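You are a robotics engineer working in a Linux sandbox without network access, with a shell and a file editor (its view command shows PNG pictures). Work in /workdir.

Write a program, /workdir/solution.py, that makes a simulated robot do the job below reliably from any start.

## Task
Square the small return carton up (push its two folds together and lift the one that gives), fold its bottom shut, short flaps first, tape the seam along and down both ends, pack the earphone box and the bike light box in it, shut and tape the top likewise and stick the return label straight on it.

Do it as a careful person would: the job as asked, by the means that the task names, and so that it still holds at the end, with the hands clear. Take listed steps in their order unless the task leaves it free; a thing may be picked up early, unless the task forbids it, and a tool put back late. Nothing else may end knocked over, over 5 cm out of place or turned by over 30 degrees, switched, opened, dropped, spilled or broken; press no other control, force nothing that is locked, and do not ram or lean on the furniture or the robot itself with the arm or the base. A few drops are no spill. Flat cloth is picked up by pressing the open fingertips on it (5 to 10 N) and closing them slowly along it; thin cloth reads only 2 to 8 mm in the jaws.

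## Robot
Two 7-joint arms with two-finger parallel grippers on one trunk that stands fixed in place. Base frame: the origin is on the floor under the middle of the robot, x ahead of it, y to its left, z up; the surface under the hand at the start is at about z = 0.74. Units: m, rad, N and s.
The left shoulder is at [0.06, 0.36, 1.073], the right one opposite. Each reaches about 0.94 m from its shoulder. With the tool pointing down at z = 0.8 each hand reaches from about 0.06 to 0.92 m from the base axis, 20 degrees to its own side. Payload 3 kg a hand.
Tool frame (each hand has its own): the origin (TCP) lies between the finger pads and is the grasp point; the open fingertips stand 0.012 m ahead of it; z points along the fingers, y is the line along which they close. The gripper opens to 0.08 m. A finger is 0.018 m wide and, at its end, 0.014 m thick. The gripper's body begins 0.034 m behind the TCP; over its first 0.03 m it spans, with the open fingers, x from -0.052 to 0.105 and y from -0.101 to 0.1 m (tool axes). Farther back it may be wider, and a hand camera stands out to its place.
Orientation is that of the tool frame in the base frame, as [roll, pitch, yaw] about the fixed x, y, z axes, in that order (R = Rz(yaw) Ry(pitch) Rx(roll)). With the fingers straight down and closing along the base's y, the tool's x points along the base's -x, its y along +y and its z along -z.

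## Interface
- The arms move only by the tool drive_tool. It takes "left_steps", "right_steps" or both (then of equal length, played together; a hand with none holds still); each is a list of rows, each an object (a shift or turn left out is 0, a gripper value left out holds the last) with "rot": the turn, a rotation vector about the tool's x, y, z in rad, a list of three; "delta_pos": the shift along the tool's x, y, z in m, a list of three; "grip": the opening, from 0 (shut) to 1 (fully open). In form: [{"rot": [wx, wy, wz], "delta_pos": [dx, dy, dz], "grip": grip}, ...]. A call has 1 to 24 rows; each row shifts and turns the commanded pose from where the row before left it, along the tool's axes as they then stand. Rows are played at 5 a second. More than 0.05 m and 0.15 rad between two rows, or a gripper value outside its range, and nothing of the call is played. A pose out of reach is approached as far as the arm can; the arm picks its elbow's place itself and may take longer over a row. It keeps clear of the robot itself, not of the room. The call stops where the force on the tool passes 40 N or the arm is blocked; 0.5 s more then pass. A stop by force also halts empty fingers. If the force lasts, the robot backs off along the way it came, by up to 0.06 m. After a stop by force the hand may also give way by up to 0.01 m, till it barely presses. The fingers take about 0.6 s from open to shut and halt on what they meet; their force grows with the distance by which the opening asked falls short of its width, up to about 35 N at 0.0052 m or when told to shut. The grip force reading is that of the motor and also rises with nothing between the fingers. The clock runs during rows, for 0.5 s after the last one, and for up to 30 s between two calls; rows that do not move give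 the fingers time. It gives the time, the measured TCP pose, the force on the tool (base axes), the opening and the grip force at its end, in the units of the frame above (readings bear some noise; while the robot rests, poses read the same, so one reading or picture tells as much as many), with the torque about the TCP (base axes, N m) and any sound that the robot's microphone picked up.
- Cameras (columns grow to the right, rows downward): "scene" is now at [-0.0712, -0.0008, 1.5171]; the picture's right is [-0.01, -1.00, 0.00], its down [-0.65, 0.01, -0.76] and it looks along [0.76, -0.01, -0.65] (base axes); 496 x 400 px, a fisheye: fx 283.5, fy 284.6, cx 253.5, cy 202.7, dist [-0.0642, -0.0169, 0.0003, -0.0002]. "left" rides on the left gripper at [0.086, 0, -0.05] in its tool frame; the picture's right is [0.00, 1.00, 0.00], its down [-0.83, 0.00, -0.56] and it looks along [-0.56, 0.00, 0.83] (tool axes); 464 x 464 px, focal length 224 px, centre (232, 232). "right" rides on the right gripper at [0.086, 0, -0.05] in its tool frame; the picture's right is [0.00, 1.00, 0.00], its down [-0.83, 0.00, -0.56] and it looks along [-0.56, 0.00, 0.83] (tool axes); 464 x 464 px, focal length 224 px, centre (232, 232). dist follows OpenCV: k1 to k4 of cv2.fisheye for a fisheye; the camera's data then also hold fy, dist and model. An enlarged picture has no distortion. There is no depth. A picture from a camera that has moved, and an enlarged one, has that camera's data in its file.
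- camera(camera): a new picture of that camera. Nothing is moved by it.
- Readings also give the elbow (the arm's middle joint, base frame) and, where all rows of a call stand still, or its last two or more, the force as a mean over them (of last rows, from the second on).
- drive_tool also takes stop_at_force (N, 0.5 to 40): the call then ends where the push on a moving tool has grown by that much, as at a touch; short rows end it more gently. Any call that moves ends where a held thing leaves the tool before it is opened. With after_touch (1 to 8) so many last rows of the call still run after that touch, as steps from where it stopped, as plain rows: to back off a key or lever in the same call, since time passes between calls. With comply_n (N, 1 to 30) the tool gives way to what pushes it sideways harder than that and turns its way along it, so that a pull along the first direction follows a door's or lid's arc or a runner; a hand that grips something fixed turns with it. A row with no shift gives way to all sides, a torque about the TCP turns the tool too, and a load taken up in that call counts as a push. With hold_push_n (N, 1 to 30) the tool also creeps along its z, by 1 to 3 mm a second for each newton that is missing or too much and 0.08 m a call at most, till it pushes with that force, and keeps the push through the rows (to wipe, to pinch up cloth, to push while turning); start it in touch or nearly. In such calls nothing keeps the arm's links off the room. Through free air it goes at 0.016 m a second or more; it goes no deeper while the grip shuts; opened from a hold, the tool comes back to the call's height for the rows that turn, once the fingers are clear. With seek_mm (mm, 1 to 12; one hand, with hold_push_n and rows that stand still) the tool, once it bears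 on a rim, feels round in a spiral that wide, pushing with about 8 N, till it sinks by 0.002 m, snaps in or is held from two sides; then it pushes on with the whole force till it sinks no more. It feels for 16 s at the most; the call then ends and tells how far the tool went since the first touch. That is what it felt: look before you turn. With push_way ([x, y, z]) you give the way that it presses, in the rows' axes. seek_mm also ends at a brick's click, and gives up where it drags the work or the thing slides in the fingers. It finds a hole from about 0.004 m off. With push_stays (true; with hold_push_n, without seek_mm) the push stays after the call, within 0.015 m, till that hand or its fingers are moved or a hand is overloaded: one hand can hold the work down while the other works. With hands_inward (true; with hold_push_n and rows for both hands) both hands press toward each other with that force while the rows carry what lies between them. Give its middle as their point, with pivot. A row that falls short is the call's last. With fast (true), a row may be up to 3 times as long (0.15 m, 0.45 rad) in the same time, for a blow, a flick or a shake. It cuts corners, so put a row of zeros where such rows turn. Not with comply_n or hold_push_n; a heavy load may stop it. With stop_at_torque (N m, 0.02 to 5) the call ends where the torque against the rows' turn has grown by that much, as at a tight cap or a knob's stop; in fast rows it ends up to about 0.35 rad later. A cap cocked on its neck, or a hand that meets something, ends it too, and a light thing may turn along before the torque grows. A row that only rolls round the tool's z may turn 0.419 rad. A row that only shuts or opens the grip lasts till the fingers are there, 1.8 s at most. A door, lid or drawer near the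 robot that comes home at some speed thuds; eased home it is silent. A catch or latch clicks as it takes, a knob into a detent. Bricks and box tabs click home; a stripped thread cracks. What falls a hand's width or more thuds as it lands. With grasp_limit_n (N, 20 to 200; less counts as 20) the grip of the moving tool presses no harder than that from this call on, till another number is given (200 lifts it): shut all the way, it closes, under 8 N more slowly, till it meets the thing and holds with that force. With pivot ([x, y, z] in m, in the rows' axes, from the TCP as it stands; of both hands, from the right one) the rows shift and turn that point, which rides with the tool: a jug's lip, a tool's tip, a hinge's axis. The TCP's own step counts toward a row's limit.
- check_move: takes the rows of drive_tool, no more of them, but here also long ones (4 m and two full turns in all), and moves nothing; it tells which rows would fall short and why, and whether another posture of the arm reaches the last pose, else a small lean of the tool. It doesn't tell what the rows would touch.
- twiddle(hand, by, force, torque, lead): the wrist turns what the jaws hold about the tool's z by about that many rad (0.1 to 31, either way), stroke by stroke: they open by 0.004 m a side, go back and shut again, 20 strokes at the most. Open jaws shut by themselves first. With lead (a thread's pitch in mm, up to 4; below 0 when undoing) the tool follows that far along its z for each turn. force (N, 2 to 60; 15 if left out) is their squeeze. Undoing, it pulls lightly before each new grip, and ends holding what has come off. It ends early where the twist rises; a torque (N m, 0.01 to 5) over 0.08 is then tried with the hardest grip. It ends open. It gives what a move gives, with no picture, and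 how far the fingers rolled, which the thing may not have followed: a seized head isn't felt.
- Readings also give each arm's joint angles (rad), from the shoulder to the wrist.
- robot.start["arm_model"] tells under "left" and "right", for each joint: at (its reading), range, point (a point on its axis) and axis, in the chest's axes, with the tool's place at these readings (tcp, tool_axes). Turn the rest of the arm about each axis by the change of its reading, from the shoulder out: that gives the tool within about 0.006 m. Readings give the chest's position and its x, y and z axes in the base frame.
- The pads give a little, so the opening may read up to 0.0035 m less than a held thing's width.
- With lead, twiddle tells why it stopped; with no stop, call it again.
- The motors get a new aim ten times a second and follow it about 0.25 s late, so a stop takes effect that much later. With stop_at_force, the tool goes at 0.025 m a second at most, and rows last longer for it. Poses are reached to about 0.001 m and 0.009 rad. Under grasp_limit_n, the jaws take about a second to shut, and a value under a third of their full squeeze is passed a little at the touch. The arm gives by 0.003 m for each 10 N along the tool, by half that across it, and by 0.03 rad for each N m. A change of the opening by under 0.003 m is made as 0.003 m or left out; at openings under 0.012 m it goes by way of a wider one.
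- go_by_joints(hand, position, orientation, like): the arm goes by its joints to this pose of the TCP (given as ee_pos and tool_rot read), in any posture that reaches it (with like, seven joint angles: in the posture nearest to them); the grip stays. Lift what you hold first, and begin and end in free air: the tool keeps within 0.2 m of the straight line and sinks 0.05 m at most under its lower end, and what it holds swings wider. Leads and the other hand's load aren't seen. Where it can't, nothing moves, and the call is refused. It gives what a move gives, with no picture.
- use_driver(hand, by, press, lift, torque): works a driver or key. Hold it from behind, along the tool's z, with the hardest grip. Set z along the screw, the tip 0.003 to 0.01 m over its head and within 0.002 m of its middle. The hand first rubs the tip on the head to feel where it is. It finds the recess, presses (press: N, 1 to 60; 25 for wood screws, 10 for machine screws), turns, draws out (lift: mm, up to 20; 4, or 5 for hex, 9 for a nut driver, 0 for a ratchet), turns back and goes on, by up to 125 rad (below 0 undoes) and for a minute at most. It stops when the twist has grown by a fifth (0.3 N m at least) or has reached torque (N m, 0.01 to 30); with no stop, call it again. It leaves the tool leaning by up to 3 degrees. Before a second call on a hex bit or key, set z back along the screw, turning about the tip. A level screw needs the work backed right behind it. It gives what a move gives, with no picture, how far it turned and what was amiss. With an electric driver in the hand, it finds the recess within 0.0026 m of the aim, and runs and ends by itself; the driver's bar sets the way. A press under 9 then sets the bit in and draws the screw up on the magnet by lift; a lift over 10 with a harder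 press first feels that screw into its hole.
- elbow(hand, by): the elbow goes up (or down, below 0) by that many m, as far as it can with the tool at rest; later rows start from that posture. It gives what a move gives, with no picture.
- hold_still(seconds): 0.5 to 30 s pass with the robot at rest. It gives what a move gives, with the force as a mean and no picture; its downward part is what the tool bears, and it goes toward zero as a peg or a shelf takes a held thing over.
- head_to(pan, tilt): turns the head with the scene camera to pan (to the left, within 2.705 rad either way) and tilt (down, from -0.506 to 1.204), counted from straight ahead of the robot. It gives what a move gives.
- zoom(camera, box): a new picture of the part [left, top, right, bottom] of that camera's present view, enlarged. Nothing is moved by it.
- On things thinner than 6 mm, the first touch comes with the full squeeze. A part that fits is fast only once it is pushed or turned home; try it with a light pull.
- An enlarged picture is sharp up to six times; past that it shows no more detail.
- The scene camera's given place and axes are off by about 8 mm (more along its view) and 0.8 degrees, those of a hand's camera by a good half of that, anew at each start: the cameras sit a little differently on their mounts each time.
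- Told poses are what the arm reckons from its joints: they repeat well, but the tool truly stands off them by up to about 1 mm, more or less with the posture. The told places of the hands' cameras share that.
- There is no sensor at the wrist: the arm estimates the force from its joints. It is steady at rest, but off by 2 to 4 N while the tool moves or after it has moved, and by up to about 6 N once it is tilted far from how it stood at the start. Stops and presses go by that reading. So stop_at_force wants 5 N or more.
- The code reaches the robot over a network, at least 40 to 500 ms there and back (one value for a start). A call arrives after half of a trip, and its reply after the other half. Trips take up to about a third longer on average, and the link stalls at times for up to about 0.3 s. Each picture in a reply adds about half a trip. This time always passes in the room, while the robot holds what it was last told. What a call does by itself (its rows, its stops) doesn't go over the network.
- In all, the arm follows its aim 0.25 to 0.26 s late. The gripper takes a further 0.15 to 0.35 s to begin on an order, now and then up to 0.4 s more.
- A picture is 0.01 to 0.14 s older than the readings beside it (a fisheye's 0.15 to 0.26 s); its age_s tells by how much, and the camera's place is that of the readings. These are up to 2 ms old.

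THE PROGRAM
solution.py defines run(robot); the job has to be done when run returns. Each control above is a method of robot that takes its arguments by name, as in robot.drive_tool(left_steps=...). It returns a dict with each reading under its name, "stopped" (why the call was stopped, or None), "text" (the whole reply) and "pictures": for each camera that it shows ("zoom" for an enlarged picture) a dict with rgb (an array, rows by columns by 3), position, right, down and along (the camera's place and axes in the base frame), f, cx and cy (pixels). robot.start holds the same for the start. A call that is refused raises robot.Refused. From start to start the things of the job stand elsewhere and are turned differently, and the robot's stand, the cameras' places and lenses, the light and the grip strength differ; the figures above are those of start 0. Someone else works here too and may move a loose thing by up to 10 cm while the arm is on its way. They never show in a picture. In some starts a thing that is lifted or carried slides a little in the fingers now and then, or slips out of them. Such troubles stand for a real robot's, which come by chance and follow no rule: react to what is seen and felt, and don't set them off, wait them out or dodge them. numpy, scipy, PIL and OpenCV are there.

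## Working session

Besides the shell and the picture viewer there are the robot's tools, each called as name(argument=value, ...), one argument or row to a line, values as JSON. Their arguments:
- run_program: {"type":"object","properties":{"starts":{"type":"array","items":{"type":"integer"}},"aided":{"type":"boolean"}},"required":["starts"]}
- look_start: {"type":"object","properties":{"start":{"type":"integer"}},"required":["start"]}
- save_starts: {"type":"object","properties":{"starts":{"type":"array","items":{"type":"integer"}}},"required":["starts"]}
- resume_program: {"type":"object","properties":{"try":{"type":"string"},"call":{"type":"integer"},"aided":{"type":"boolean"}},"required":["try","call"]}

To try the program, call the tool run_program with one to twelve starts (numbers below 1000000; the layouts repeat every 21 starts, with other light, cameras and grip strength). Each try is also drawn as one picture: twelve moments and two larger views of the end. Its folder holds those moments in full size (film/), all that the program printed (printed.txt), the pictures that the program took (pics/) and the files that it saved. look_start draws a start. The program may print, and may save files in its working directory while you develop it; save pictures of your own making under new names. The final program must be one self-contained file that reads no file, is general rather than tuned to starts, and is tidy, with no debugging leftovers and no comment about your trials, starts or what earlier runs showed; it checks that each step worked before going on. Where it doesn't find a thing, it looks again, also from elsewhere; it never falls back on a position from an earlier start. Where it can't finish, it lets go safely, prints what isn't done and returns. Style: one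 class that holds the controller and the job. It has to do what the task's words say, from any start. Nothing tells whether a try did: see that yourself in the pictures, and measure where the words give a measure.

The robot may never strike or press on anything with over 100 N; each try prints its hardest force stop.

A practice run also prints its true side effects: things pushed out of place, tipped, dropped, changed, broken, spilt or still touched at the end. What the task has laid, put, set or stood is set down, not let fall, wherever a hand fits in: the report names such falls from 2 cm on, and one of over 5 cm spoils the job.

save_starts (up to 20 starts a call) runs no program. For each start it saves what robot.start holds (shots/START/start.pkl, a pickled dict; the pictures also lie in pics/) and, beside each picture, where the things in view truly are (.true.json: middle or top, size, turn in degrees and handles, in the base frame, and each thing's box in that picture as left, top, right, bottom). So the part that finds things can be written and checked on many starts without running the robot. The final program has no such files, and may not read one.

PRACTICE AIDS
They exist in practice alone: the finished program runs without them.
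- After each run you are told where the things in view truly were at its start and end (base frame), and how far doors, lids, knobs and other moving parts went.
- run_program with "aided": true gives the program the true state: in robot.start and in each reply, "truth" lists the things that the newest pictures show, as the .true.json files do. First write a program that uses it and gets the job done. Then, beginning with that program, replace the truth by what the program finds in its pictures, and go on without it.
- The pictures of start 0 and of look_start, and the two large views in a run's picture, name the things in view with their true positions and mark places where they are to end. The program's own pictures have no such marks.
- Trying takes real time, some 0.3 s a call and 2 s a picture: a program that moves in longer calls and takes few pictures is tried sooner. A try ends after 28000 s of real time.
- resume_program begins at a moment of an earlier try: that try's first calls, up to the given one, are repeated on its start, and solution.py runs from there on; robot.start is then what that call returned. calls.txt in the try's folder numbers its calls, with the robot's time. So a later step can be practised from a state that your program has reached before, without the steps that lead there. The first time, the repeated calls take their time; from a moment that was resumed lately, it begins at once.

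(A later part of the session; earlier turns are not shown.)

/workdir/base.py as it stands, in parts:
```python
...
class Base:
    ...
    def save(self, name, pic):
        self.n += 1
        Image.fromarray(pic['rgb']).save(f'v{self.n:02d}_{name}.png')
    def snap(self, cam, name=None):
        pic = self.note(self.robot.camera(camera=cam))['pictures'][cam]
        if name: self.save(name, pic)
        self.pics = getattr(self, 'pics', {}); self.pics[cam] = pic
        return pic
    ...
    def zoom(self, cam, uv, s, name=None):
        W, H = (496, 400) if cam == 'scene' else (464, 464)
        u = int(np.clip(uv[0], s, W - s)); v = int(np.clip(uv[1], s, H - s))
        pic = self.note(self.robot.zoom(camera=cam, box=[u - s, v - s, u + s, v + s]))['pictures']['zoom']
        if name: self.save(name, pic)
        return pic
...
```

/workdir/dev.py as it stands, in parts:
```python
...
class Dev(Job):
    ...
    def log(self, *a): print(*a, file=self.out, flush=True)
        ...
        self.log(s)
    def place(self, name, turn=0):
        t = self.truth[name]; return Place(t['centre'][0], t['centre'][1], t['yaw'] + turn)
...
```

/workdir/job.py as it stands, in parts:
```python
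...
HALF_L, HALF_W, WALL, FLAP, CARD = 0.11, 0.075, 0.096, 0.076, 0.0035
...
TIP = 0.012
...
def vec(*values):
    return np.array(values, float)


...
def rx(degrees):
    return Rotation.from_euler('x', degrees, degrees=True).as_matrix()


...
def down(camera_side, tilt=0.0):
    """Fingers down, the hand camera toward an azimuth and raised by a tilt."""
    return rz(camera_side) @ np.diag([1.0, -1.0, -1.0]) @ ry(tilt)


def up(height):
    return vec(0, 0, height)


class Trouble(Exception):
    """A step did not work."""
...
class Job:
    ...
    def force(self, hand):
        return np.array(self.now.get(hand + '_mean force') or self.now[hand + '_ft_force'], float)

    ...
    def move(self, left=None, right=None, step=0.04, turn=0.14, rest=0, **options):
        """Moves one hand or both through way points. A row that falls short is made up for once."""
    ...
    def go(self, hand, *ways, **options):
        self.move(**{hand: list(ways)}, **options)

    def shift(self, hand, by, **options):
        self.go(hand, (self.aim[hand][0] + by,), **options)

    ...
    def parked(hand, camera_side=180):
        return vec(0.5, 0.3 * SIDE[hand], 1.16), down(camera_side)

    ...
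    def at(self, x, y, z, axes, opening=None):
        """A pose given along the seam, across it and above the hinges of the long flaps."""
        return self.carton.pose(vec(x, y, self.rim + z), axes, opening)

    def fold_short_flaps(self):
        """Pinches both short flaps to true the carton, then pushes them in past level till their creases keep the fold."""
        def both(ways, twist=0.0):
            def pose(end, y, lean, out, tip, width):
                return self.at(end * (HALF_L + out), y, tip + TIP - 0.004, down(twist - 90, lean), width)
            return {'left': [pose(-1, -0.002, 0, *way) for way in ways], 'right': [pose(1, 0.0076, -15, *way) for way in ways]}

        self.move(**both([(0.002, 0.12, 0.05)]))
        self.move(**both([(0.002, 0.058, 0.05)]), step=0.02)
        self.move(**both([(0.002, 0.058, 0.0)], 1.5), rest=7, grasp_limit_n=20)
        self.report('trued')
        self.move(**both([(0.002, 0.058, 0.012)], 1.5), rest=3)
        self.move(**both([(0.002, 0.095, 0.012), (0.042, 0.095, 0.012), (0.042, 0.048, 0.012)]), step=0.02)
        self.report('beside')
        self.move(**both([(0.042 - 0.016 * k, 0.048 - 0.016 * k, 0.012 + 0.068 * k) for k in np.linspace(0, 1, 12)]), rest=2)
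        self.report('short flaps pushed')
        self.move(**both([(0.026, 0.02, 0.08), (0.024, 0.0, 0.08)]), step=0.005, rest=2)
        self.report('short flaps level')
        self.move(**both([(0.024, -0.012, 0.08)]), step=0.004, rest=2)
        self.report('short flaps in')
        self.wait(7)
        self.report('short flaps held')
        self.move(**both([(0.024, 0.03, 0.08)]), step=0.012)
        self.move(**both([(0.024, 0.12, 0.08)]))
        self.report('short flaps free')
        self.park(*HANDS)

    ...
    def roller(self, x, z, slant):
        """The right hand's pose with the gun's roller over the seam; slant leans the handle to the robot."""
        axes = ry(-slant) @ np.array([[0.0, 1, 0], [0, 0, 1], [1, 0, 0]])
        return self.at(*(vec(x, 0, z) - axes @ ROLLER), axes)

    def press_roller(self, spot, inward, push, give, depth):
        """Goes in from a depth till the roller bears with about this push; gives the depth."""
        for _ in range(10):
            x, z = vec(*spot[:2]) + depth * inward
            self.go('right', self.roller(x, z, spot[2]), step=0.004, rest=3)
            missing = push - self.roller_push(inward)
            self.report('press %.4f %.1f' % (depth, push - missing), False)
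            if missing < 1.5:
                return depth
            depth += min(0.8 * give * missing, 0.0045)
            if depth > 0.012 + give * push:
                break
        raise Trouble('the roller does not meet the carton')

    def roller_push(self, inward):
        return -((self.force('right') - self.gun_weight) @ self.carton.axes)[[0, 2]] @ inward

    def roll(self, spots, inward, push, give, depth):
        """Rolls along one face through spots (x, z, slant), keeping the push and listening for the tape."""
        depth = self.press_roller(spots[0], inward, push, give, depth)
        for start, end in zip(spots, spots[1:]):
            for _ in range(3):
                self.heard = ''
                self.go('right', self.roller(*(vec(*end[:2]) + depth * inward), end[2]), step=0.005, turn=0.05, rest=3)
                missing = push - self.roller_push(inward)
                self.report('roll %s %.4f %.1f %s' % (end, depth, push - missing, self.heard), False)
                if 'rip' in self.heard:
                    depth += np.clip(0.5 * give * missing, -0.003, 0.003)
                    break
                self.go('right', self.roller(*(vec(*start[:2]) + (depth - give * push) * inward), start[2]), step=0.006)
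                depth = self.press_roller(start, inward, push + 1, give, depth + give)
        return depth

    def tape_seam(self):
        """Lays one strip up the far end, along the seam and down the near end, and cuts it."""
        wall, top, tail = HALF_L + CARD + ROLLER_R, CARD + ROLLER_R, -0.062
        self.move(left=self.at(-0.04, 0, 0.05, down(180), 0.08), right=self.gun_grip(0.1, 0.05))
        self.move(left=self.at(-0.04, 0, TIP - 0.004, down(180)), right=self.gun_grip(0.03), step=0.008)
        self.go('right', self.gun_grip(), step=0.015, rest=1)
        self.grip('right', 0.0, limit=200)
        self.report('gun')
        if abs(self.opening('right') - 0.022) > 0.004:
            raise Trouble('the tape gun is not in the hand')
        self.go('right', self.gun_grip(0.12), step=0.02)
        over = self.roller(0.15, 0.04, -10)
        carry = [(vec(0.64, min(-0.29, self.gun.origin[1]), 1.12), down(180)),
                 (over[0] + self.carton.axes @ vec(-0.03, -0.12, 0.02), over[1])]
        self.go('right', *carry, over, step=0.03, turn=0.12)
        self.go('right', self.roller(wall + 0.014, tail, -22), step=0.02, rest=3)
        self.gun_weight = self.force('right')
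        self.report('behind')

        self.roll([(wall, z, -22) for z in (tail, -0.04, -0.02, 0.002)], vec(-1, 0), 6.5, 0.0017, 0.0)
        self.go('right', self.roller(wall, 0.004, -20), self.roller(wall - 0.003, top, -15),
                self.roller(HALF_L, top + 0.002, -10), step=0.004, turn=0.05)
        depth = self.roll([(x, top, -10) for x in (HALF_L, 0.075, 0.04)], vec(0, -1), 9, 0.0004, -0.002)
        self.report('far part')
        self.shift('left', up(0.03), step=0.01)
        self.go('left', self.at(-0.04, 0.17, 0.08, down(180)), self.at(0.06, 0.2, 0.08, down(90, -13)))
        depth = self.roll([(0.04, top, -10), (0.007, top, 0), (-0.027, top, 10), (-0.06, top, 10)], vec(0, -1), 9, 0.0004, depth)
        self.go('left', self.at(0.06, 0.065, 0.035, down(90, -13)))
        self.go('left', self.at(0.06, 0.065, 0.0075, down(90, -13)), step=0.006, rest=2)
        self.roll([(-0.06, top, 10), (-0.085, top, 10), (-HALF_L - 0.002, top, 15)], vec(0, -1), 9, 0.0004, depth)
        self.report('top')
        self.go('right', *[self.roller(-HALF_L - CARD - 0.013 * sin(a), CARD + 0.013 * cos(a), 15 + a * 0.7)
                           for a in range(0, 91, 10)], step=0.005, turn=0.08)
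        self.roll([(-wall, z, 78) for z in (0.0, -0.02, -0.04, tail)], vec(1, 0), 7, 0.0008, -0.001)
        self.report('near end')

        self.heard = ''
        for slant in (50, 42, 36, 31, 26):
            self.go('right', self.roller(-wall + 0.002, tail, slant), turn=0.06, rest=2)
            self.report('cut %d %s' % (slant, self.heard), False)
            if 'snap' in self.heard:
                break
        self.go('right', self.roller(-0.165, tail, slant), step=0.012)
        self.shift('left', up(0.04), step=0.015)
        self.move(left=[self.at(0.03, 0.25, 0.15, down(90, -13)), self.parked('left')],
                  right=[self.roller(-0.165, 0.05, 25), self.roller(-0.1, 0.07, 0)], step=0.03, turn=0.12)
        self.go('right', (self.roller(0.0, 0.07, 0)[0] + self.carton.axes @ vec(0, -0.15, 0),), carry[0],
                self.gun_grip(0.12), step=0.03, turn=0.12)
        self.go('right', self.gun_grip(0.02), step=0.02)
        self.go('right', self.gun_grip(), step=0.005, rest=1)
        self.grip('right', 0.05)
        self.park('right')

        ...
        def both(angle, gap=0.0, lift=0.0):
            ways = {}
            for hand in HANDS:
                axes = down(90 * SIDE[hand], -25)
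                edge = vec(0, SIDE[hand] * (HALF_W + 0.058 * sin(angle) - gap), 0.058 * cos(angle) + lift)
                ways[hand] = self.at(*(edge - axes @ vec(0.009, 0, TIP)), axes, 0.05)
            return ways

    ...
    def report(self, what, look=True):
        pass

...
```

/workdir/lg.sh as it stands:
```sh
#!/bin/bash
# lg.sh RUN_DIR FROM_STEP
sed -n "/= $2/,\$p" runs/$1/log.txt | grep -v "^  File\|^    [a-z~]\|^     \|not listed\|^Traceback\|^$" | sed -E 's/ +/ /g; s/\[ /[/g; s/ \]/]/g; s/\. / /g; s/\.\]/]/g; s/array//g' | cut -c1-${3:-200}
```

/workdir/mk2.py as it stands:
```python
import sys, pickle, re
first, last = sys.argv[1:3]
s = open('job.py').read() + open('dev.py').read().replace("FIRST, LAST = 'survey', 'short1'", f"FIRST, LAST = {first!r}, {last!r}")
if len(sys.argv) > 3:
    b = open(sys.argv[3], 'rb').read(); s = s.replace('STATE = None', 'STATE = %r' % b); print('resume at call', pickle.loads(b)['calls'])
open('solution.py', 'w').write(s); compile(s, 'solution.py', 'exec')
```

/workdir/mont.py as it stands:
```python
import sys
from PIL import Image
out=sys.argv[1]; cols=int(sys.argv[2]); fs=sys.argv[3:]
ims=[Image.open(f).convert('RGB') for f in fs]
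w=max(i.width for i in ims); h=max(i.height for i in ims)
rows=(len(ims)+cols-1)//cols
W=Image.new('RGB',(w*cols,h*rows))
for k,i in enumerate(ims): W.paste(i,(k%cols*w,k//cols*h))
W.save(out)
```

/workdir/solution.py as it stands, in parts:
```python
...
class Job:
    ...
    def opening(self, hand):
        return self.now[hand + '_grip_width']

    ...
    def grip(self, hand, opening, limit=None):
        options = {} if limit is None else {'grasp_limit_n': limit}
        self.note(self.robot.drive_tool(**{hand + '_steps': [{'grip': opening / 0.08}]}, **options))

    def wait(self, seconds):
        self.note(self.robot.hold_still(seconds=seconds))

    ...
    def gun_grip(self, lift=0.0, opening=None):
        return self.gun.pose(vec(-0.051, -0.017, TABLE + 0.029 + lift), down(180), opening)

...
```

```bash
cd /workdir && sed -n '/^### 162 /,/^### 163/p' runs/046_start3/text.txt | grep -v chest | cut -c1-300; for r in 046_start3 046_start4; do sed -n '/^### 140 /,/^### 141/p' runs/$r/text.txt | grep -E "finger_force|joint a|torque"; done; ls runs/01[4-9]_start3/pics runs/01[4-9]_start3/*.png | tr '\n' ' ' | sed 's/[0-9]*_[a-z]*.json//g' | cut -c1-1500
```

```text
### 162 drive_tool {'left_steps': 4} 
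 clock: 292.0
left_ee_pos: [0.7204, 0.0479, 0.949]
left_tool_rot: [3.136, 0.227, 1.236]
left_ft_force: [-0.8, 1.0, 0.8]
left_torque: [-0.16, -0.13, 0.03]
left_grip_width: 0.08
left_finger_force: 0.1
left_joint angles: [-0.194, 0.867, 0.831, 1.391, -0.424, 1.089, -1.288]
left_elbow: [0.3438, 0.3529, 1.235]
right_ee_pos: [0.5856, 0.0198, 1.1197]
right_tool_rot: [1.559, -1.402, 2.823]
right_ft_force: [-1.0, -3.6, -5.0]
right_torque: [0.85, -0.19, 0.06]
right_grip_width: 0.0218
right_finger_force: 42.0
right_joint angles: [0.169, 0.096, 0.297, 2.199, 2.152, 0.99, 0.49]
right_elbow: [0.1631, -0.318, 1.3799]
left joints allow a turn about the tool's z of: [2.618, -1.047]
the left forearm leant on something, up to 14 N
head pan, tilt: [0.031, 0.67]
stops so far: 1
stopped in row 4 (left hand): the arm was blocked; the commanded pose is now the measured one
### 163 camera {'camera': 'scene'} 
left_torque: [0.14, -0.13, 0.01]
left_finger_force: 0.0
left_joint angles: [0.093, 0.515, 0.534, 1.826, -0.332, 0.885, 0.45]
right_torque: [0.26, -0.26, 0.22]
right_finger_force: 41.4
right_joint angles: [0.087, 0.977, 0.134, 1.119, 1.742, 1.093, 1.361]
left_torque: [0.03, 0.05, 0.1]
left_finger_force: 0.0
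left_joint angles: [-0.403, 0.548, 0.944, 1.986, -0.574, 0.894, 0.539]
right_torque: [-0.1, -0.13, 0.07]
right_finger_force: 20.7
right_joint angles: [0.175, 1.068, 0.213, 0.97, 1.7, 0.974, 1.396]
runs/014_start3/film.png runs/015_start3/film.png runs/016_start3/film.png runs/017_start3/film.png runs/018_start3/film.png runs/018_start3/v01_lifted.png runs/018_start3/v02_up.png runs/018_start3/v03_s.png runs/018_start3/v04_down.png runs/018_start3/v05_drawn.png runs/018_start3/v06_l.png runs/018_start3/v07_lift.png runs/018_start3/v08_l.png runs/019_start3/film.png runs/019_start3/v01_l.png runs/019_start3/v02_lz.png runs/019_start3/v03_s.png runs/019_start3/v04_sz.png runs/019_start3/v05_l.png runs/019_start3/v06_sz.png  runs/014_start3/pics:  031_left.png  037_scene.png  039_scene.png  041_scene.png  043_scene.png  045_scene.png  047_scene.png  049_scene.png  051_scene.png  053_scene.png  055_scene.png  057_scene.png  059_scene.png  061_scene.png  063_scene.png  065_scene.png  067_scene.png  069_scene.png  071_scene.png  074_scene.png  runs/015_start3/pics:  032_left.png  038_scene.png  040_scene.png  042_scene.png  044_scene.png  046_scene.png  048_scene.png  050_scene.png  052_scene.png  054_scene.png  057_scene.png  runs/016_start3/pics:  032_left.png  038_scene.png  runs/017_start3/pics:  032_left.png  038_scene.png  040_scene.png  042_scene.png  044_scene.png  046_scene.png  048_scene.png  050_scene.png  052_scene.png  054_scene.png  057_scene.png  runs/018_start3/pics:  000_left.png  000_right.png  000_scene.png  007_right.png  011_right.png  012_scene.png  019_right.png  025_right.png  026_zoom.png  028_right.png  029_zoom.png  runs/019_start3/pics:  031_zoom.p
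```

```bash
cd /workdir && for r in 046_start3 046_start4; do echo $r; awk '/^###/{h=$0} /finger_force/{if ($2>5) print h, $0}' runs/$r/text.txt | grep -E "grasp|steps': 1}" | cut -c1-140; done; python3 mont.py tmp/m.png 3 runs/018_start3/pics/007_right.png runs/018_start3/v01_lifted.png runs/019_start3/v01_l.png runs/019_start3/v02_lz.png runs/019_start3/v04_sz.png runs/019_start3/v05_l.png
```

```text
046_start3
### 12 drive_tool {'left_steps': 1, 'grasp_limit_n': 20}  left_finger_force: 20.7
### 24 drive_tool {'left_steps': 1, 'grasp_limit_n': 20}  left_finger_force: 19.3
### 75 drive_tool {'right_steps': 1, 'grasp_limit_n': 30}  right_finger_force: 24.8
### 111 drive_tool {'right_steps': 1, 'grasp_limit_n': 200}  right_finger_force: 42.4
### 135 drive_tool {'right_steps': 1, 'grasp_limit_n': 200}  right_finger_force: 41.9
046_start4
### 12 drive_tool {'left_steps': 1, 'grasp_limit_n': 20}  left_finger_force: 21.2
### 24 drive_tool {'left_steps': 1, 'grasp_limit_n': 20}  left_finger_force: 20.9
### 70 drive_tool {'right_steps': 1, 'grasp_limit_n': 30}  right_finger_force: 21.0
### 83 drive_tool {'left_steps': 8, 'right_steps': 8, 'grasp_limit_n': 20}  left_finger_force: 20.8
### 83 drive_tool {'left_steps': 8, 'right_steps': 8, 'grasp_limit_n': 20}  right_finger_force: 20.7
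### 106 drive_tool {'right_steps': 1, 'grasp_limit_n': 200}  right_finger_force: 20.6
### 135 drive_tool {'right_steps': 1, 'grasp_limit_n': 200}  right_finger_force: 21.3
```

View /workdir/tmp/m.png

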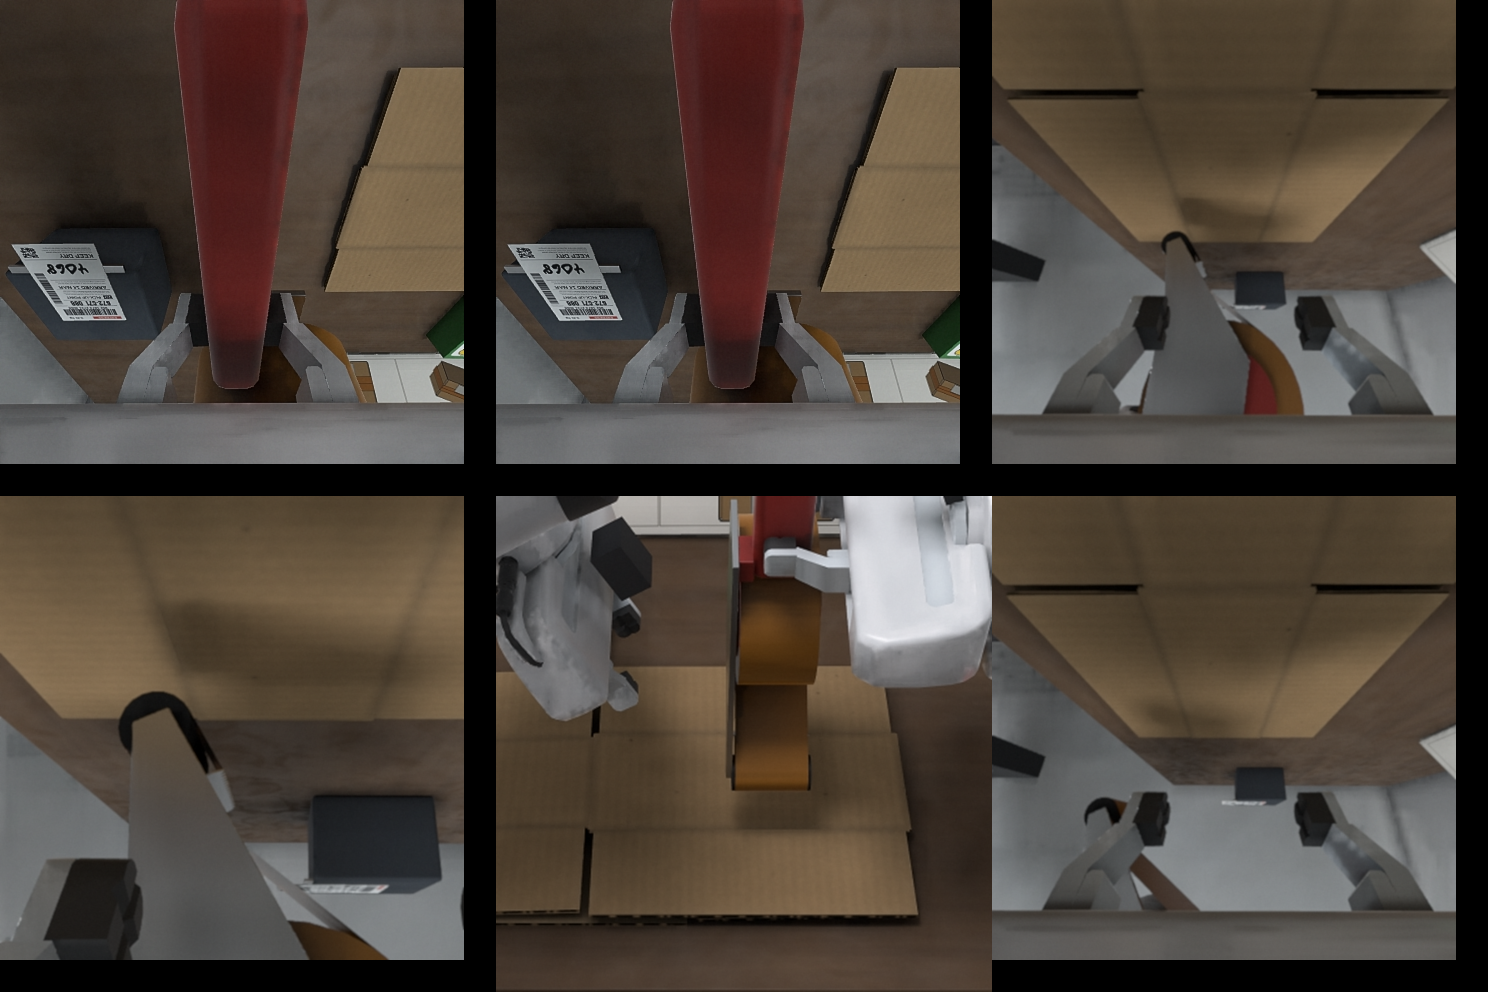

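```bash
cd /workdir
ls runs/046_start3/film; cat kin.py | head -60
```

```text
00_0s.png
01_23s.png
02_50s.png
03_70s.png
04_88s.png
05_131s.png
06_166s.png
07_194s.png
08_224s.png
09_245s.png
10_272s.png
11_292s.png
import numpy as np, pickle
from scipy.spatial.transform import Rotation as Rot
from scipy.optimize import least_squares
from base import *
S=pickle.load(open('/workdir/shots/0/start.pkl','rb'))
M={h:{k:np.array(v,float) for k,v in S['arm_model'][h].items()} for h in HANDS}
CH=V(0,0,1.073)
def rod(a,t):
    K=np.array([[0,-a[2],a[1]],[a[2],0,-a[0]],[-a[1],a[0],0]]); return np.eye(3)+np.sin(t)*K+(1-np.cos(t))*K@K
def fk(h,q,full=False):
    m=M[h]; R=np.eye(3); t=np.zeros(3); pts=[]; ax=[]
    for i in range(7):
        a=m['axis'][i]/np.linalg.norm(m['axis'][i]); p=m['point'][i]
        pts.append(R@p+t+CH); ax.append(R@a)
        Ri=rod(a,q[i]-m['at'][i]); t=t+R@(p-Ri@p); R=R@Ri
    p=R@m['tcp']+t+CH; Rt=R@m['tool_axes'].T
    return (p,Rt,np.array(pts),np.array(ax)) if full else (p,Rt)
def ik(h,p,R,q0,it=150,center=0.02):
    lo,hi=M[h]['range'][:,0],M[h]['range'][:,1]; q=np.array(q0,float)
    for k in range(it):
        pc,Rc,pts,ax=fk(h,q,True)
        e=np.r_[p-pc,0.3*Rot.from_matrix(R@Rc.T).as_rotvec()]
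        if np.linalg.norm(e)<2e-4 and k>5: break
        J=np.vstack([np.cross(ax,pc-pts).T,0.3*ax.T])
        Jp=J.T@np.linalg.inv(J@J.T+1e-4*np.eye(6))
        g=-(np.clip(0.35-(hi-q),0,None)-np.clip(0.35-(q-lo),0,None))
        dq=Jp@e+(np.eye(7)-Jp@J)@g*0.5
        dq*=min(1,0.25/max(1e-9,abs(dq).max()))
        q=np.clip(q+dq,lo,hi)
    pc,Rc=fk(h,q); err=np.linalg.norm(np.r_[p-pc,0.3*Rot.from_matrix(R@Rc.T).as_rotvec()])
    return q,err,min((hi-q).min(),(q-lo).min())
HOME={'left':V(0.04,-0.46,0,2.6,0,1.0,0.03),'right':V(0.13,-0.29,0,2.44,0,1.0,0.13)}
def reach(h,p,R,q0=None,n=8):
    q=HOME[h] if q0 is None else q0
    p0,R0=fk(h,q); rv=Rot.from_matrix(R0.T@R).as_rotvec()
    for s in np.linspace(0,1,n+1)[1:]:
        q,err,mg=ik(h,p0+(np.array(p)-p0)*s,R0@Rot.from_rotvec(rv*s).as_matrix(),q,it=40 if s<1 else 200)
    return q,err,mg
if __name__=='__main__':
    print(fk('right',[0.1,0.77,0,1.25,0.01,1.28,0.1],True)[:3])
    print(fk('right',[0,0,0,0,0,0,0],True))
    print(fk('left',[0,0,0,0,0,0,0],True))
```

View /workdir/runs/046_start3/film.png

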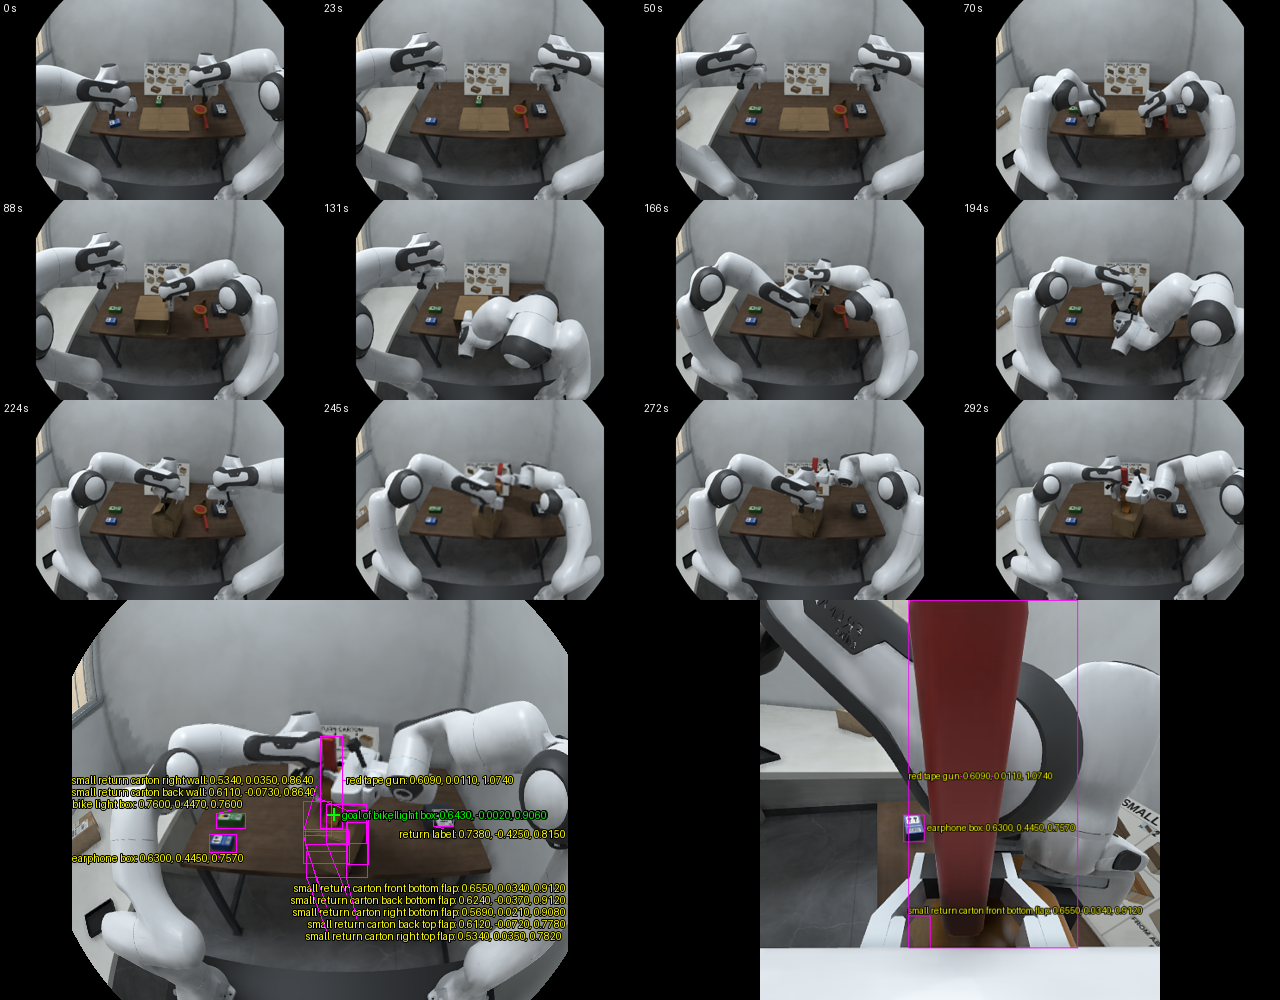

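```bash
cd /workdir && python3 - <<'E'
s=open('job.py').read()
s=s.replace("self.move(**both([(0.002, 0.058, 0.0)], 1.5), rest=7, grasp_limit_n=20)","self.move(**both([(0.002, 0.058, 0.0)], 1.0), rest=6, grasp_limit_n=200)")
s=s.replace("self.move(**both([(0.002, 0.058, 0.012)], 1.5), rest=3)","self.move(**both([(0.002, 0.058, 0.012)], 1.0), rest=3)")
a=s.index("    def press_roller(self"); b=s.index("    def tape_seam(self):")
s=s[:a]+'''    def roller_push(self, inward):
        return -((self.force('right') - self.gun_weight) @ self.carton.axes)[[0, 2]] @ inward

    def roll(self, spots, inward, push, give, depth):
        """Rolls along one face through spots (x, z, slant). Where no tape is heard to run, it goes back and presses harder."""
        def pose(spot, deep):
            return self.roller(*(vec(*spot[:2]) + deep * inward), spot[2])

        for _ in range(8):
            self.go('right', pose(spots[0], depth), step=0.004, rest=3)
            missing = push - self.roller_push(inward)
            self.report('press %.4f %.1f' % (depth, push - missing), False)
            if missing < 1.5:
                break
            depth += min(0.8 * give * missing, 0.004)
        for start, end in zip(spots, spots[1:]):
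            for _ in range(6):
                self.heard = ''
                self.go('right', pose(end, depth), step=0.005, turn=0.05, rest=3)
                missing = push - self.roller_push(inward)
                self.report('roll %s %.4f %.1f %s' % (np.round(end, 3), depth, push - missing, self.heard), False)
                if 'rip' in self.heard:
                    depth += np.clip(0.5 * give * missing, -0.001, 0.002)
                    break
                self.go('right', pose(end, depth - 0.012), pose(start, depth - 0.012), step=0.006)
                depth += 0.002
                self.go('right', pose(start, depth), step=0.004, rest=1)
            else:
                raise Trouble('the tape does not take')
        return depth

'''+s[b:]
s=s.replace("self.roller(wall + 0.014, tail, -22)","self.roller(wall + 0.014, tail, -8)")
a=s.index("        self.roll([(wall, z, -22)"); b=s.index("        self.report('top')")
s=s[:a]+'''        self.roll([(wall, z, -8) for z in (tail, -0.047, -0.03, -0.013, 0.002)], vec(-1, 0), 2.5, 0.0017, 0.0)
        self.go('right', self.roller(wall, 0.004, -8), self.roller(wall - 0.003, top, -8),
                self.roller(HALF_L, top + 0.002, -8), step=0.004, turn=0.05)
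        depth = self.roll([(x, top, -8) for x in (HALF_L, 0.075, 0.04)], vec(0, -1), 8, 0.0004, 0.0)
        self.report('far part')

        def steady(y, z):
            axes = down(180) @ rx(50)
            return self.at(*(vec(0.03, y, CARD + z) - axes @ vec(0, -0.04, TIP)), axes, 0.08)

        self.shift('left', up(0.03), step=0.01)
        self.go('left', self.at(-0.04, 0.17, 0.06, down(180)), steady(0.14, 0.04), steady(0.056, 0.015), step=0.03)
        self.go('left', steady(0.056, -0.008), step=0.005, rest=2)
        self.report('steadied')
        self.roll([(0.04, top, -8), (0.007, top, -3), (-0.027, top, 2), (-0.06, top, 6), (-0.085, top, 10),
                   (-HALF_L - 0.002, top, 15)], vec(0, -1), 8, 0.0004, depth)
'''+s[b:]
s=s.replace("self.roll([(-wall, z, 78) for z in (0.0, -0.02, -0.04, tail)], vec(1, 0), 7, 0.0008, -0.001)","self.roll([(-wall, z, 78) for z in (0.0, -0.02, -0.04, tail)], vec(1, 0), 6, 0.0008, 0.0)")
s=s.replace("""        self.move(left=[self.at(0.03, 0.25, 0.15, down(90, -13)), self.parked('left')],""","""        self.move(left=[self.at(0.0, 0.22, 0.15, down(180)), self.parked('left')],""")
open('job.py','w').write(s)
E
python3 mk2.py tape1 tape2 runs/046_start4/after_long1.pkl
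```

```text
resume at call 124
```

resume_program(
  try="046_start4",
  call=124,
  aided=true,
)

```text
start 4: the program ran to its end; ended at 267 s after 38 calls; force stops 0; side effects: rt carton back bottom is still touched; rt carton front bottom is still touched; rt gun is still touched; picture: runs/047_start4/film.png
truly, at the start (base frame, m): small return carton middle [0.655, 0.216, 0.742], turned -69.0 degrees; earphone box middle [0.607, 0.414, 0.757], turned -32.0 degrees; small return carton inside top [0.615, 0.2, 0.818], turned -69.0 degrees; bike light box middle [0.798, 0.469, 0.76], turned -116.0 degrees; return label middle [0.718, -0.36, 0.815], turned -64.0 degrees; small return carton back bottom flap middle [0.629, 0.045, 0.751], turned to 0.0 degrees (shut 90.0, open 0.0); small return carton right bottom flap middle [0.646, 0.013, 0.744], turned to -0.0 degrees (shut 90.0, open 0.0); small return carton back wall middle [0.709, 0.076, 0.751], turned to 178.0 degrees (shut 90.0, open 0.0); red tape gun middle [0.738, -0.129, 0.769], turned -5.0 degrees; small return carton front bottom flap middle [0.574, 0.184, 0.742], turned to 0.0 degrees (shut 90.0, open 0.0); small return carton left bottom flap middle [0.565, 0.218, 0.748], turned to 0.0 degrees (shut 90.0, open 0.0); small return carton left wall middle [0.642, 0.248, 0.748], turned to 2.0 degrees (shut 90.0, open 0.0); small return carton back top flap middle [0.79, 0.108, 0.751], turned to 0.0 degrees (shut 90.0, open 0.0); label feeder middle [0.748, -0.346, 0.777], turned -64.0 degrees; small return carton left top flap middle [0.719, 0.278, 0.748], turned to 0.0 degrees (shut 90.0, open 0.0)
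truly, at the end (base frame, m): small return carton middle [0.658, 0.149, 0.864], turned 163.0 degrees; earphone box middle [0.63, 0.52, 0.757], turned 0.0 degrees; small return carton inside top [0.635, 0.076, 0.906], turned 163.0 degrees; bike light box middle [0.76, 0.521, 0.76], turned 180.0 degrees; return label middle [0.718, -0.36, 0.815], turned -64.0 degrees; small return carton right bottom flap middle [0.562, 0.097, 0.908], turned to 89.7 degrees (shut 90.0, open 0.0); small return carton back bottom flap middle [0.619, 0.041, 0.912], turned to 90.0 degrees (shut 90.0, open 0.0); small return carton front bottom flap middle [0.647, 0.113, 0.912], turned to 90.0 degrees (shut 90.0, open 0.0); red tape gun middle [0.816, 0.041, 0.981], turned 82.0 degrees; small return carton right wall middle [0.526, 0.11, 0.864], turned to 87.9 degrees (shut 90.0, open 0.0); small return carton back wall middle [0.607, 0.004, 0.864], turned to 92.1 degrees (shut 90.0, open 0.0); small return carton left bottom flap middle [0.703, 0.056, 0.908], turned to 89.7 degrees (shut 90.0, open 0.0); small return carton left wall middle [0.739, 0.043, 0.864], turned to 87.9 degrees (shut 90.0, open 0.0); small return carton right top flap middle [0.526, 0.11, 0.782], turned to 0.0 degrees (shut 90.0, open 0.0); small return carton back top flap middle [0.607, 0.004, 0.778], turned to 0.6 degrees (shut 90.0, open 0.0); small return carton front top flap middle [0.658, 0.148, 0.778], turned to 0.9 degrees (shut 90.0, open 0.0)
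truly, parts that move: small return carton back bottom flap turns from 90 (shut) to 0 (open) degrees: 0 at the start, -2.2 to 90 on the way, 90 at the end; small return carton right bottom flap turns from 90 (shut) to 0 (open) degrees: -0 at the start, -0.2 to 119.8 on the way, 89.7 at the end; small return carton back wall turns from 90 (shut) to 0 (open) degrees: 178 at the start, 45 to 178 on the way, 92.1 at the end; small return carton front bottom flap turns from 90 (shut) to 0 (open) degrees: 0 at the start, 0 to 90 on the way, 90 at the end; small return carton left bottom flap turns from 90 (shut) to 0 (open) degrees: 0 at the start, -0.3 to 120.8 on the way, 89.7 at the end; small return carton left wall turns from 90 (shut) to 0 (open) degrees: 2 at the start, 2 to 135 on the way, 87.9 at the end; small return carton back top flap turns from 90 (shut) to 0 (open) degrees: 0 at the start, -0.7 to 0.6 on the way, 0.6 at the end; small return carton left top flap turns from 90 (shut) to 0 (open) degrees: 0 at the start, 0 to 0 on the way, -0 at the end
FAILED in tape1 Trouble('the tape does not take')
```

```bash
cd /workdir && ./lg.sh 047_start4 tape1 | sed -E 's/: l e\[[^]]*\] F\[[^]]*\] w[0-9.]+/:/'; grep -E "^###|right_torque|right_tool_rot|right_mean" runs/047_start4/text.txt | awk '/^###/{printf "\n"} {printf "%s ", $0}' | tail -32 | cut -c1-200 | sed 's/drive_tool//; s/right_//g'
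```

```text
===== tape1 call 125 clock 212.6
carton [0.6328 0.0765 0] -17.5 moved [-1.2 -1.4]
[222 #136] gun: r e[-0.1 1.5 -0.3] F[2 -3 0] w22.1 | bb=90 fb=90 lb=89.7 lw=87.8 rb=89.7 | d[-0.1 0] 0.0 in[0.636, 0.076, 0.906]
[235 #141] behind: r e[-1.1 1.9 -0.1] F[1 -2 -3] w22.1 | bb=90 fb=90 lb=89.7 lw=87.8 rb=89.7 | d[-0.1 0] 0.0 in[0.636, 0.076, 0.906]
[237 #143] press 0.0000 1.6: r e[-0.6 1.3 -0.4] F[2 -2 -4] w22.1
[239 #144] roll [0.124 -0.047 -8] 0.0000 1.1 : r e[-0.8 1.5 -0.2] F[2 -2 -4] w22.1
[244 #147] roll [0.124 -0.047 -8] 0.0020 2.2 : r e[-1 0.9 0.2] F[3 -2 -4] w22.1
[249 #150] roll [0.124 -0.047 -8] 0.0040 3.2 : r e[-1.3 1 0.2] F[4 -2 -5] w22.1
[254 #153] roll [0.124 -0.047 -8] 0.0060 2.6 : r e[-0.9 0.1 0.1] F[3 -2 -4] w22.4
[258 #156] roll [0.124 -0.047 -8] 0.0080 2.5 : r e[-0.6 0.4 -0] F[3 -3 -6] w22.6
[263 #159] roll [0.124 -0.047 -8] 0.0100 2.1 : r e[-1.7 0.6 -0.3] F[3 -3 -4] w22.9
<run_path>.Trouble: the tape does not take
[266 #161] failed: r e[-1.4 1.5 -0.1] F[4 -4 -4] w22.9 | bb=90 fb=90 lb=89.7 lw=87.9 rb=89.7 | d[-0.5 -0.1] 0.0 in[0.635, 0.076, 0.906]
### 131 zoom {'camera': 'scene', 'box': [100, 150, 260, 290]}  
### 132 zoom {'camera': 'scene', 'box': [280, 160, 420, 290]}  
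### 133  {'left_steps': 8, 'steps': 8}  tool_rot: [-3.14, 0.002, 3.058] torque: [0.08, 0.21, 0.17] 
### 134  {'left_steps': 9, 'steps': 9}  tool_rot: [-3.138, 0.002, 3.058] torque: [0.31, 0.18, 0.22] 
### 135  {'steps': 3}  tool_rot: [-3.138, 0.002, 3.058] torque: [0.26, 0.13, 0.12] 
### 136  {'steps': 1, 'grasp_limit_n': 200}  tool_rot: [-3.141, 0.003, 3.058] mean force: [0.95, -3.33, 0.2] torque: [0.42, 0.03, 0.17] 
### 137 camera {'camera': 'scene'}  
### 138  {'steps': 6}  tool_rot: [3.141, -0.007, 3.056] torque: [0.16, 0.51, 0.11] 
### 139  {'steps': 18}  tool_rot: [2.726, -0.604, 2.627] torque: [0.36, 0.24, -0.05] 
### 140  {'steps': 17}  tool_rot: [-1.593, -1.403, -0.278] torque: [-0.19, -0.14, -0.02] 
### 141  {'steps': 9}  tool_rot: [-1.572, -1.431, -0.297] mean force: [0.01, -2.3, -3.21] torque: [-0.07, 0.11, 0.12] 
### 142 camera {'camera': 'scene'}  
### 143  {'steps': 7}  tool_rot: [-1.585, -1.443, -0.29] mean force: [1.55, -2.83, -3.92] torque: [-0.22, -0.33, 0.04] 
### 144  {'steps': 6}  tool_rot: [-1.571, -1.443, -0.302] mean force: [0.93, -2.9, -4.39] torque: [-0.13, -0.4, -0.13] 
### 145  {'steps': 5}  tool_rot: [-1.567, -1.431, -0.302] torque: [-0.19, 0.03, 0.09] 
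### 146  {'steps': 5}  tool_rot: [-1.583, -1.449, -0.293] torque: [-0.28, -0.52, -0.02] 
### 147  {'steps': 6}  tool_rot: [-1.58, -1.447, -0.295] mean force: [2.22, -2.61, -4.37] torque: [-0.24, -0.55, -0.19] 
### 148  {'steps': 5}  tool_rot: [-1.569, -1.431, -0.3] torque: [-0.34, 0.07, -0.04] 
### 149  {'steps': 5}  tool_rot: [-1.568, -1.45, -0.311] torque: [-0.31, -0.54, -0.01] 
### 150  {'steps': 6}  tool_rot: [-1.573, -1.449, -0.302] mean force: [3.3, -2.65, -4.64] torque: [-0.24, -0.5, -0.08] 
### 151  {'steps': 5}  tool_rot: [-1.568, -1.431, -0.302] torque: [-0.22, -0.12, 0.17] 
### 152  {'steps': 5}  tool_rot: [-1.571, -1.452, -0.307] torque: [-0.22, -0.64, -0.07] 
### 153  {'steps': 6}  tool_rot: [-1.573, -1.45, -0.303] mean force: [2.54, -3.0, -4.22] torque: [-0.29, -0.59, -0.2] 
### 154  {'steps': 5}  tool_rot: [-1.568, -1.431, -0.304] torque: [-0.27, 0.08, 0.08] 
### 155  {'steps': 5}  tool_rot: [-1.573, -1.454, -0.304] torque: [-0.26, -0.51, -0.22] 
### 156  {'steps': 6}  tool_rot: [-1.58, -1.45, -0.297] mean force: [2.07, -3.92, -6.15] torque: [-0.12, -0.66, -0.03] 
### 157  {'steps': 5}  tool_rot: [-1.565, -1.435, -0.303] torque: [-0.3, 0.01, 0.1] 
### 158  {'steps': 5}  tool_rot: [-1.559, -1.452, -0.319] torque: [-0.05, -0.76, -0.02] 
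### 159  {'steps': 6}  tool_rot: [-1.579, -1.45, -0.297] mean force: [1.81, -3.55, -3.68] torque: [-0.3, -0.55, -0.18] 
### 160  {'steps': 5}  tool_rot: [-1.562, -1.438, -0.309] torque: [-0.15, -0.18, 0.07] 
### 161  {'steps': 5}  tool_rot: [-1.555, -1.452, -0.323] torque: [-0.17, -0.53, -0.13] 
### 162 camera {'camera': 'scene'}  
```

View /workdir/runs/047_start4/film.png

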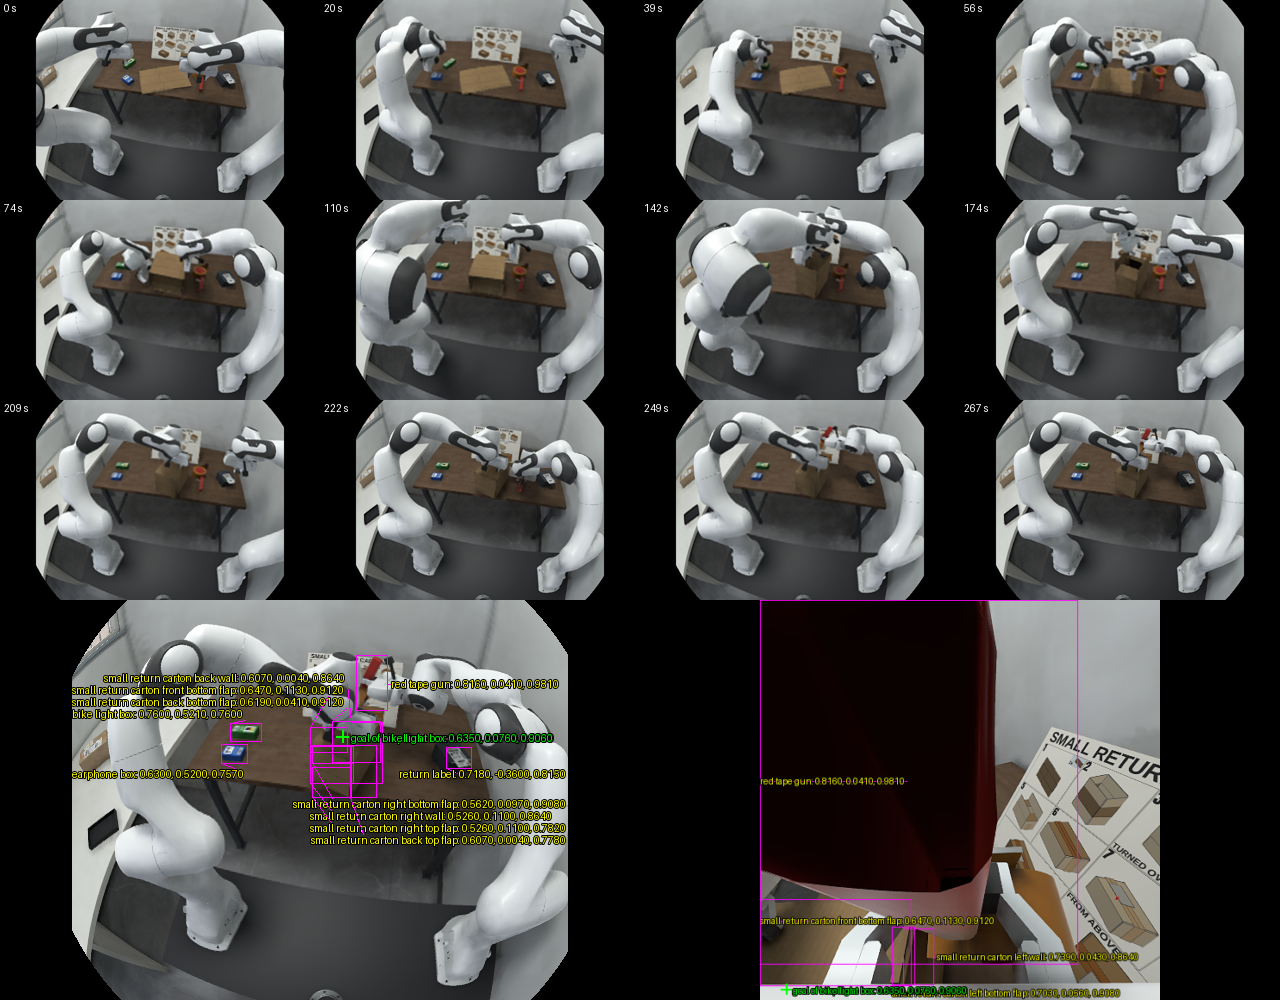

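```bash
cd /workdir && sed -n '/^### 161 /,/^### 162/p' runs/047_start4/text.txt | grep -E "right_ee|right_tool"; python3 - <<'E'
import numpy as np,re
from scipy.spatial.transform import Rotation as R
def rel(f,call,c):
    t=open(f).read().split('### %d '%call)[1]
    p=np.array(eval(re.search(r'right_ee_pos: (.*)',t)[1])); A=R.from_euler('xyz',eval(re.search(r'right_tool_rot: (.*)',t)[1])).as_matrix()
    d=(np.array(c)-p)@A; print(d.round(4), np.degrees(np.arctan2(d[2],-d[0])))
rel('runs/047_start4/text.txt',161,[0.816, 0.041, 0.981])
rel('runs/046_start4/text.txt',153,[0.84, 0.043, 0.965])
rel('runs/046_start3/text.txt',162,[0.609, 0.011, 1.074])
E
ls runs/047_start4/pics | grep -v json | tail -8 | tr '\n' ' '
```

```text
right_ee_pos: [0.7977, 0.0281, 1.0342]
right_tool_rot: [-1.555, -1.452, -0.323]
[-0.0513  0.0198  0.0177] 19.083628857299615
[-0.0467  0.0194  0.0255] 28.634205192021223
[-0.0492  0.017  -0.0008] -0.96276854944431
154_left.png 155_right.png 156_zoom.png 157_zoom.png 158_zoom.png 163_scene.png 169_scene.png 191_scene.png 
```

```bash
cd /workdir && python3 - <<'E'
s=open('mk2.py').read()
s=s.replace("open('solution.py', 'w')","import os\nif os.environ.get('X'): s += open('x.py').read()\nopen('solution.py', 'w')")
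open('mk2.py','w').write(s)
s=open('dev.py').read()
s=s.replace("    def place(self, name, turn=0):","""    def snap(self, name, cam='right', box=None):
        r = self.robot.zoom(camera=cam, box=box) if box else self.robot.camera(camera=cam)
        p = list(r['pictures'].values())[0]; self.shots = getattr(self, 'shots', 0) + 1
        Image.fromarray(np.asarray(p['rgb'], np.uint8)).save(f'v{self.shots:02d}_{name}.png')
    def place(self, name, turn=0):""")
s=s.replace("""w{self.opening(h) * 1000:.1f}\"""","""w{self.opening(h) * 1000:.1f}\"
        if self.opening('right') > 0.018 and self.now['right_finger_force'] > 10: s += f" T{(np.array(self.now['right_torque']) @ self.axes('right')).round(2)}\"""")
open('dev.py','w').write(s)
E
cat > x.py <<'E'

class X(Dev):
    def find_gun(self): pass
    def tape_seam(self):
        self.move(left=self.at(-0.04, 0, 0.05, down(180), 0.08), right=self.gun_grip(0.1, 0.05))
        self.move(left=self.at(-0.04, 0, TIP - 0.004, down(180)), right=self.gun_grip(0.03), step=0.008)
        self.go('right', self.gun_grip(), step=0.015, rest=1)
        self.grip('right', 0.0, limit=200); self.wait(1); self.report('gun', False); self.snap('grip')
        for h in (0.005, 0.015, 0.04, 0.1):
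            self.go('right', self.gun_grip(h), step=0.005, rest=3); self.report('up %g' % h, False); self.snap('up')
        self.wait(5); self.report('later', False); self.snap('later'); self.snap('scene', 'scene', [260, 80, 400, 220])
        raise Trouble('end')
def run(robot): X(robot).run()
E
X=1 python3 mk2.py tape1 tape1 runs/046_start4/after_long1.pkl
```

```text
resume at call 124
```

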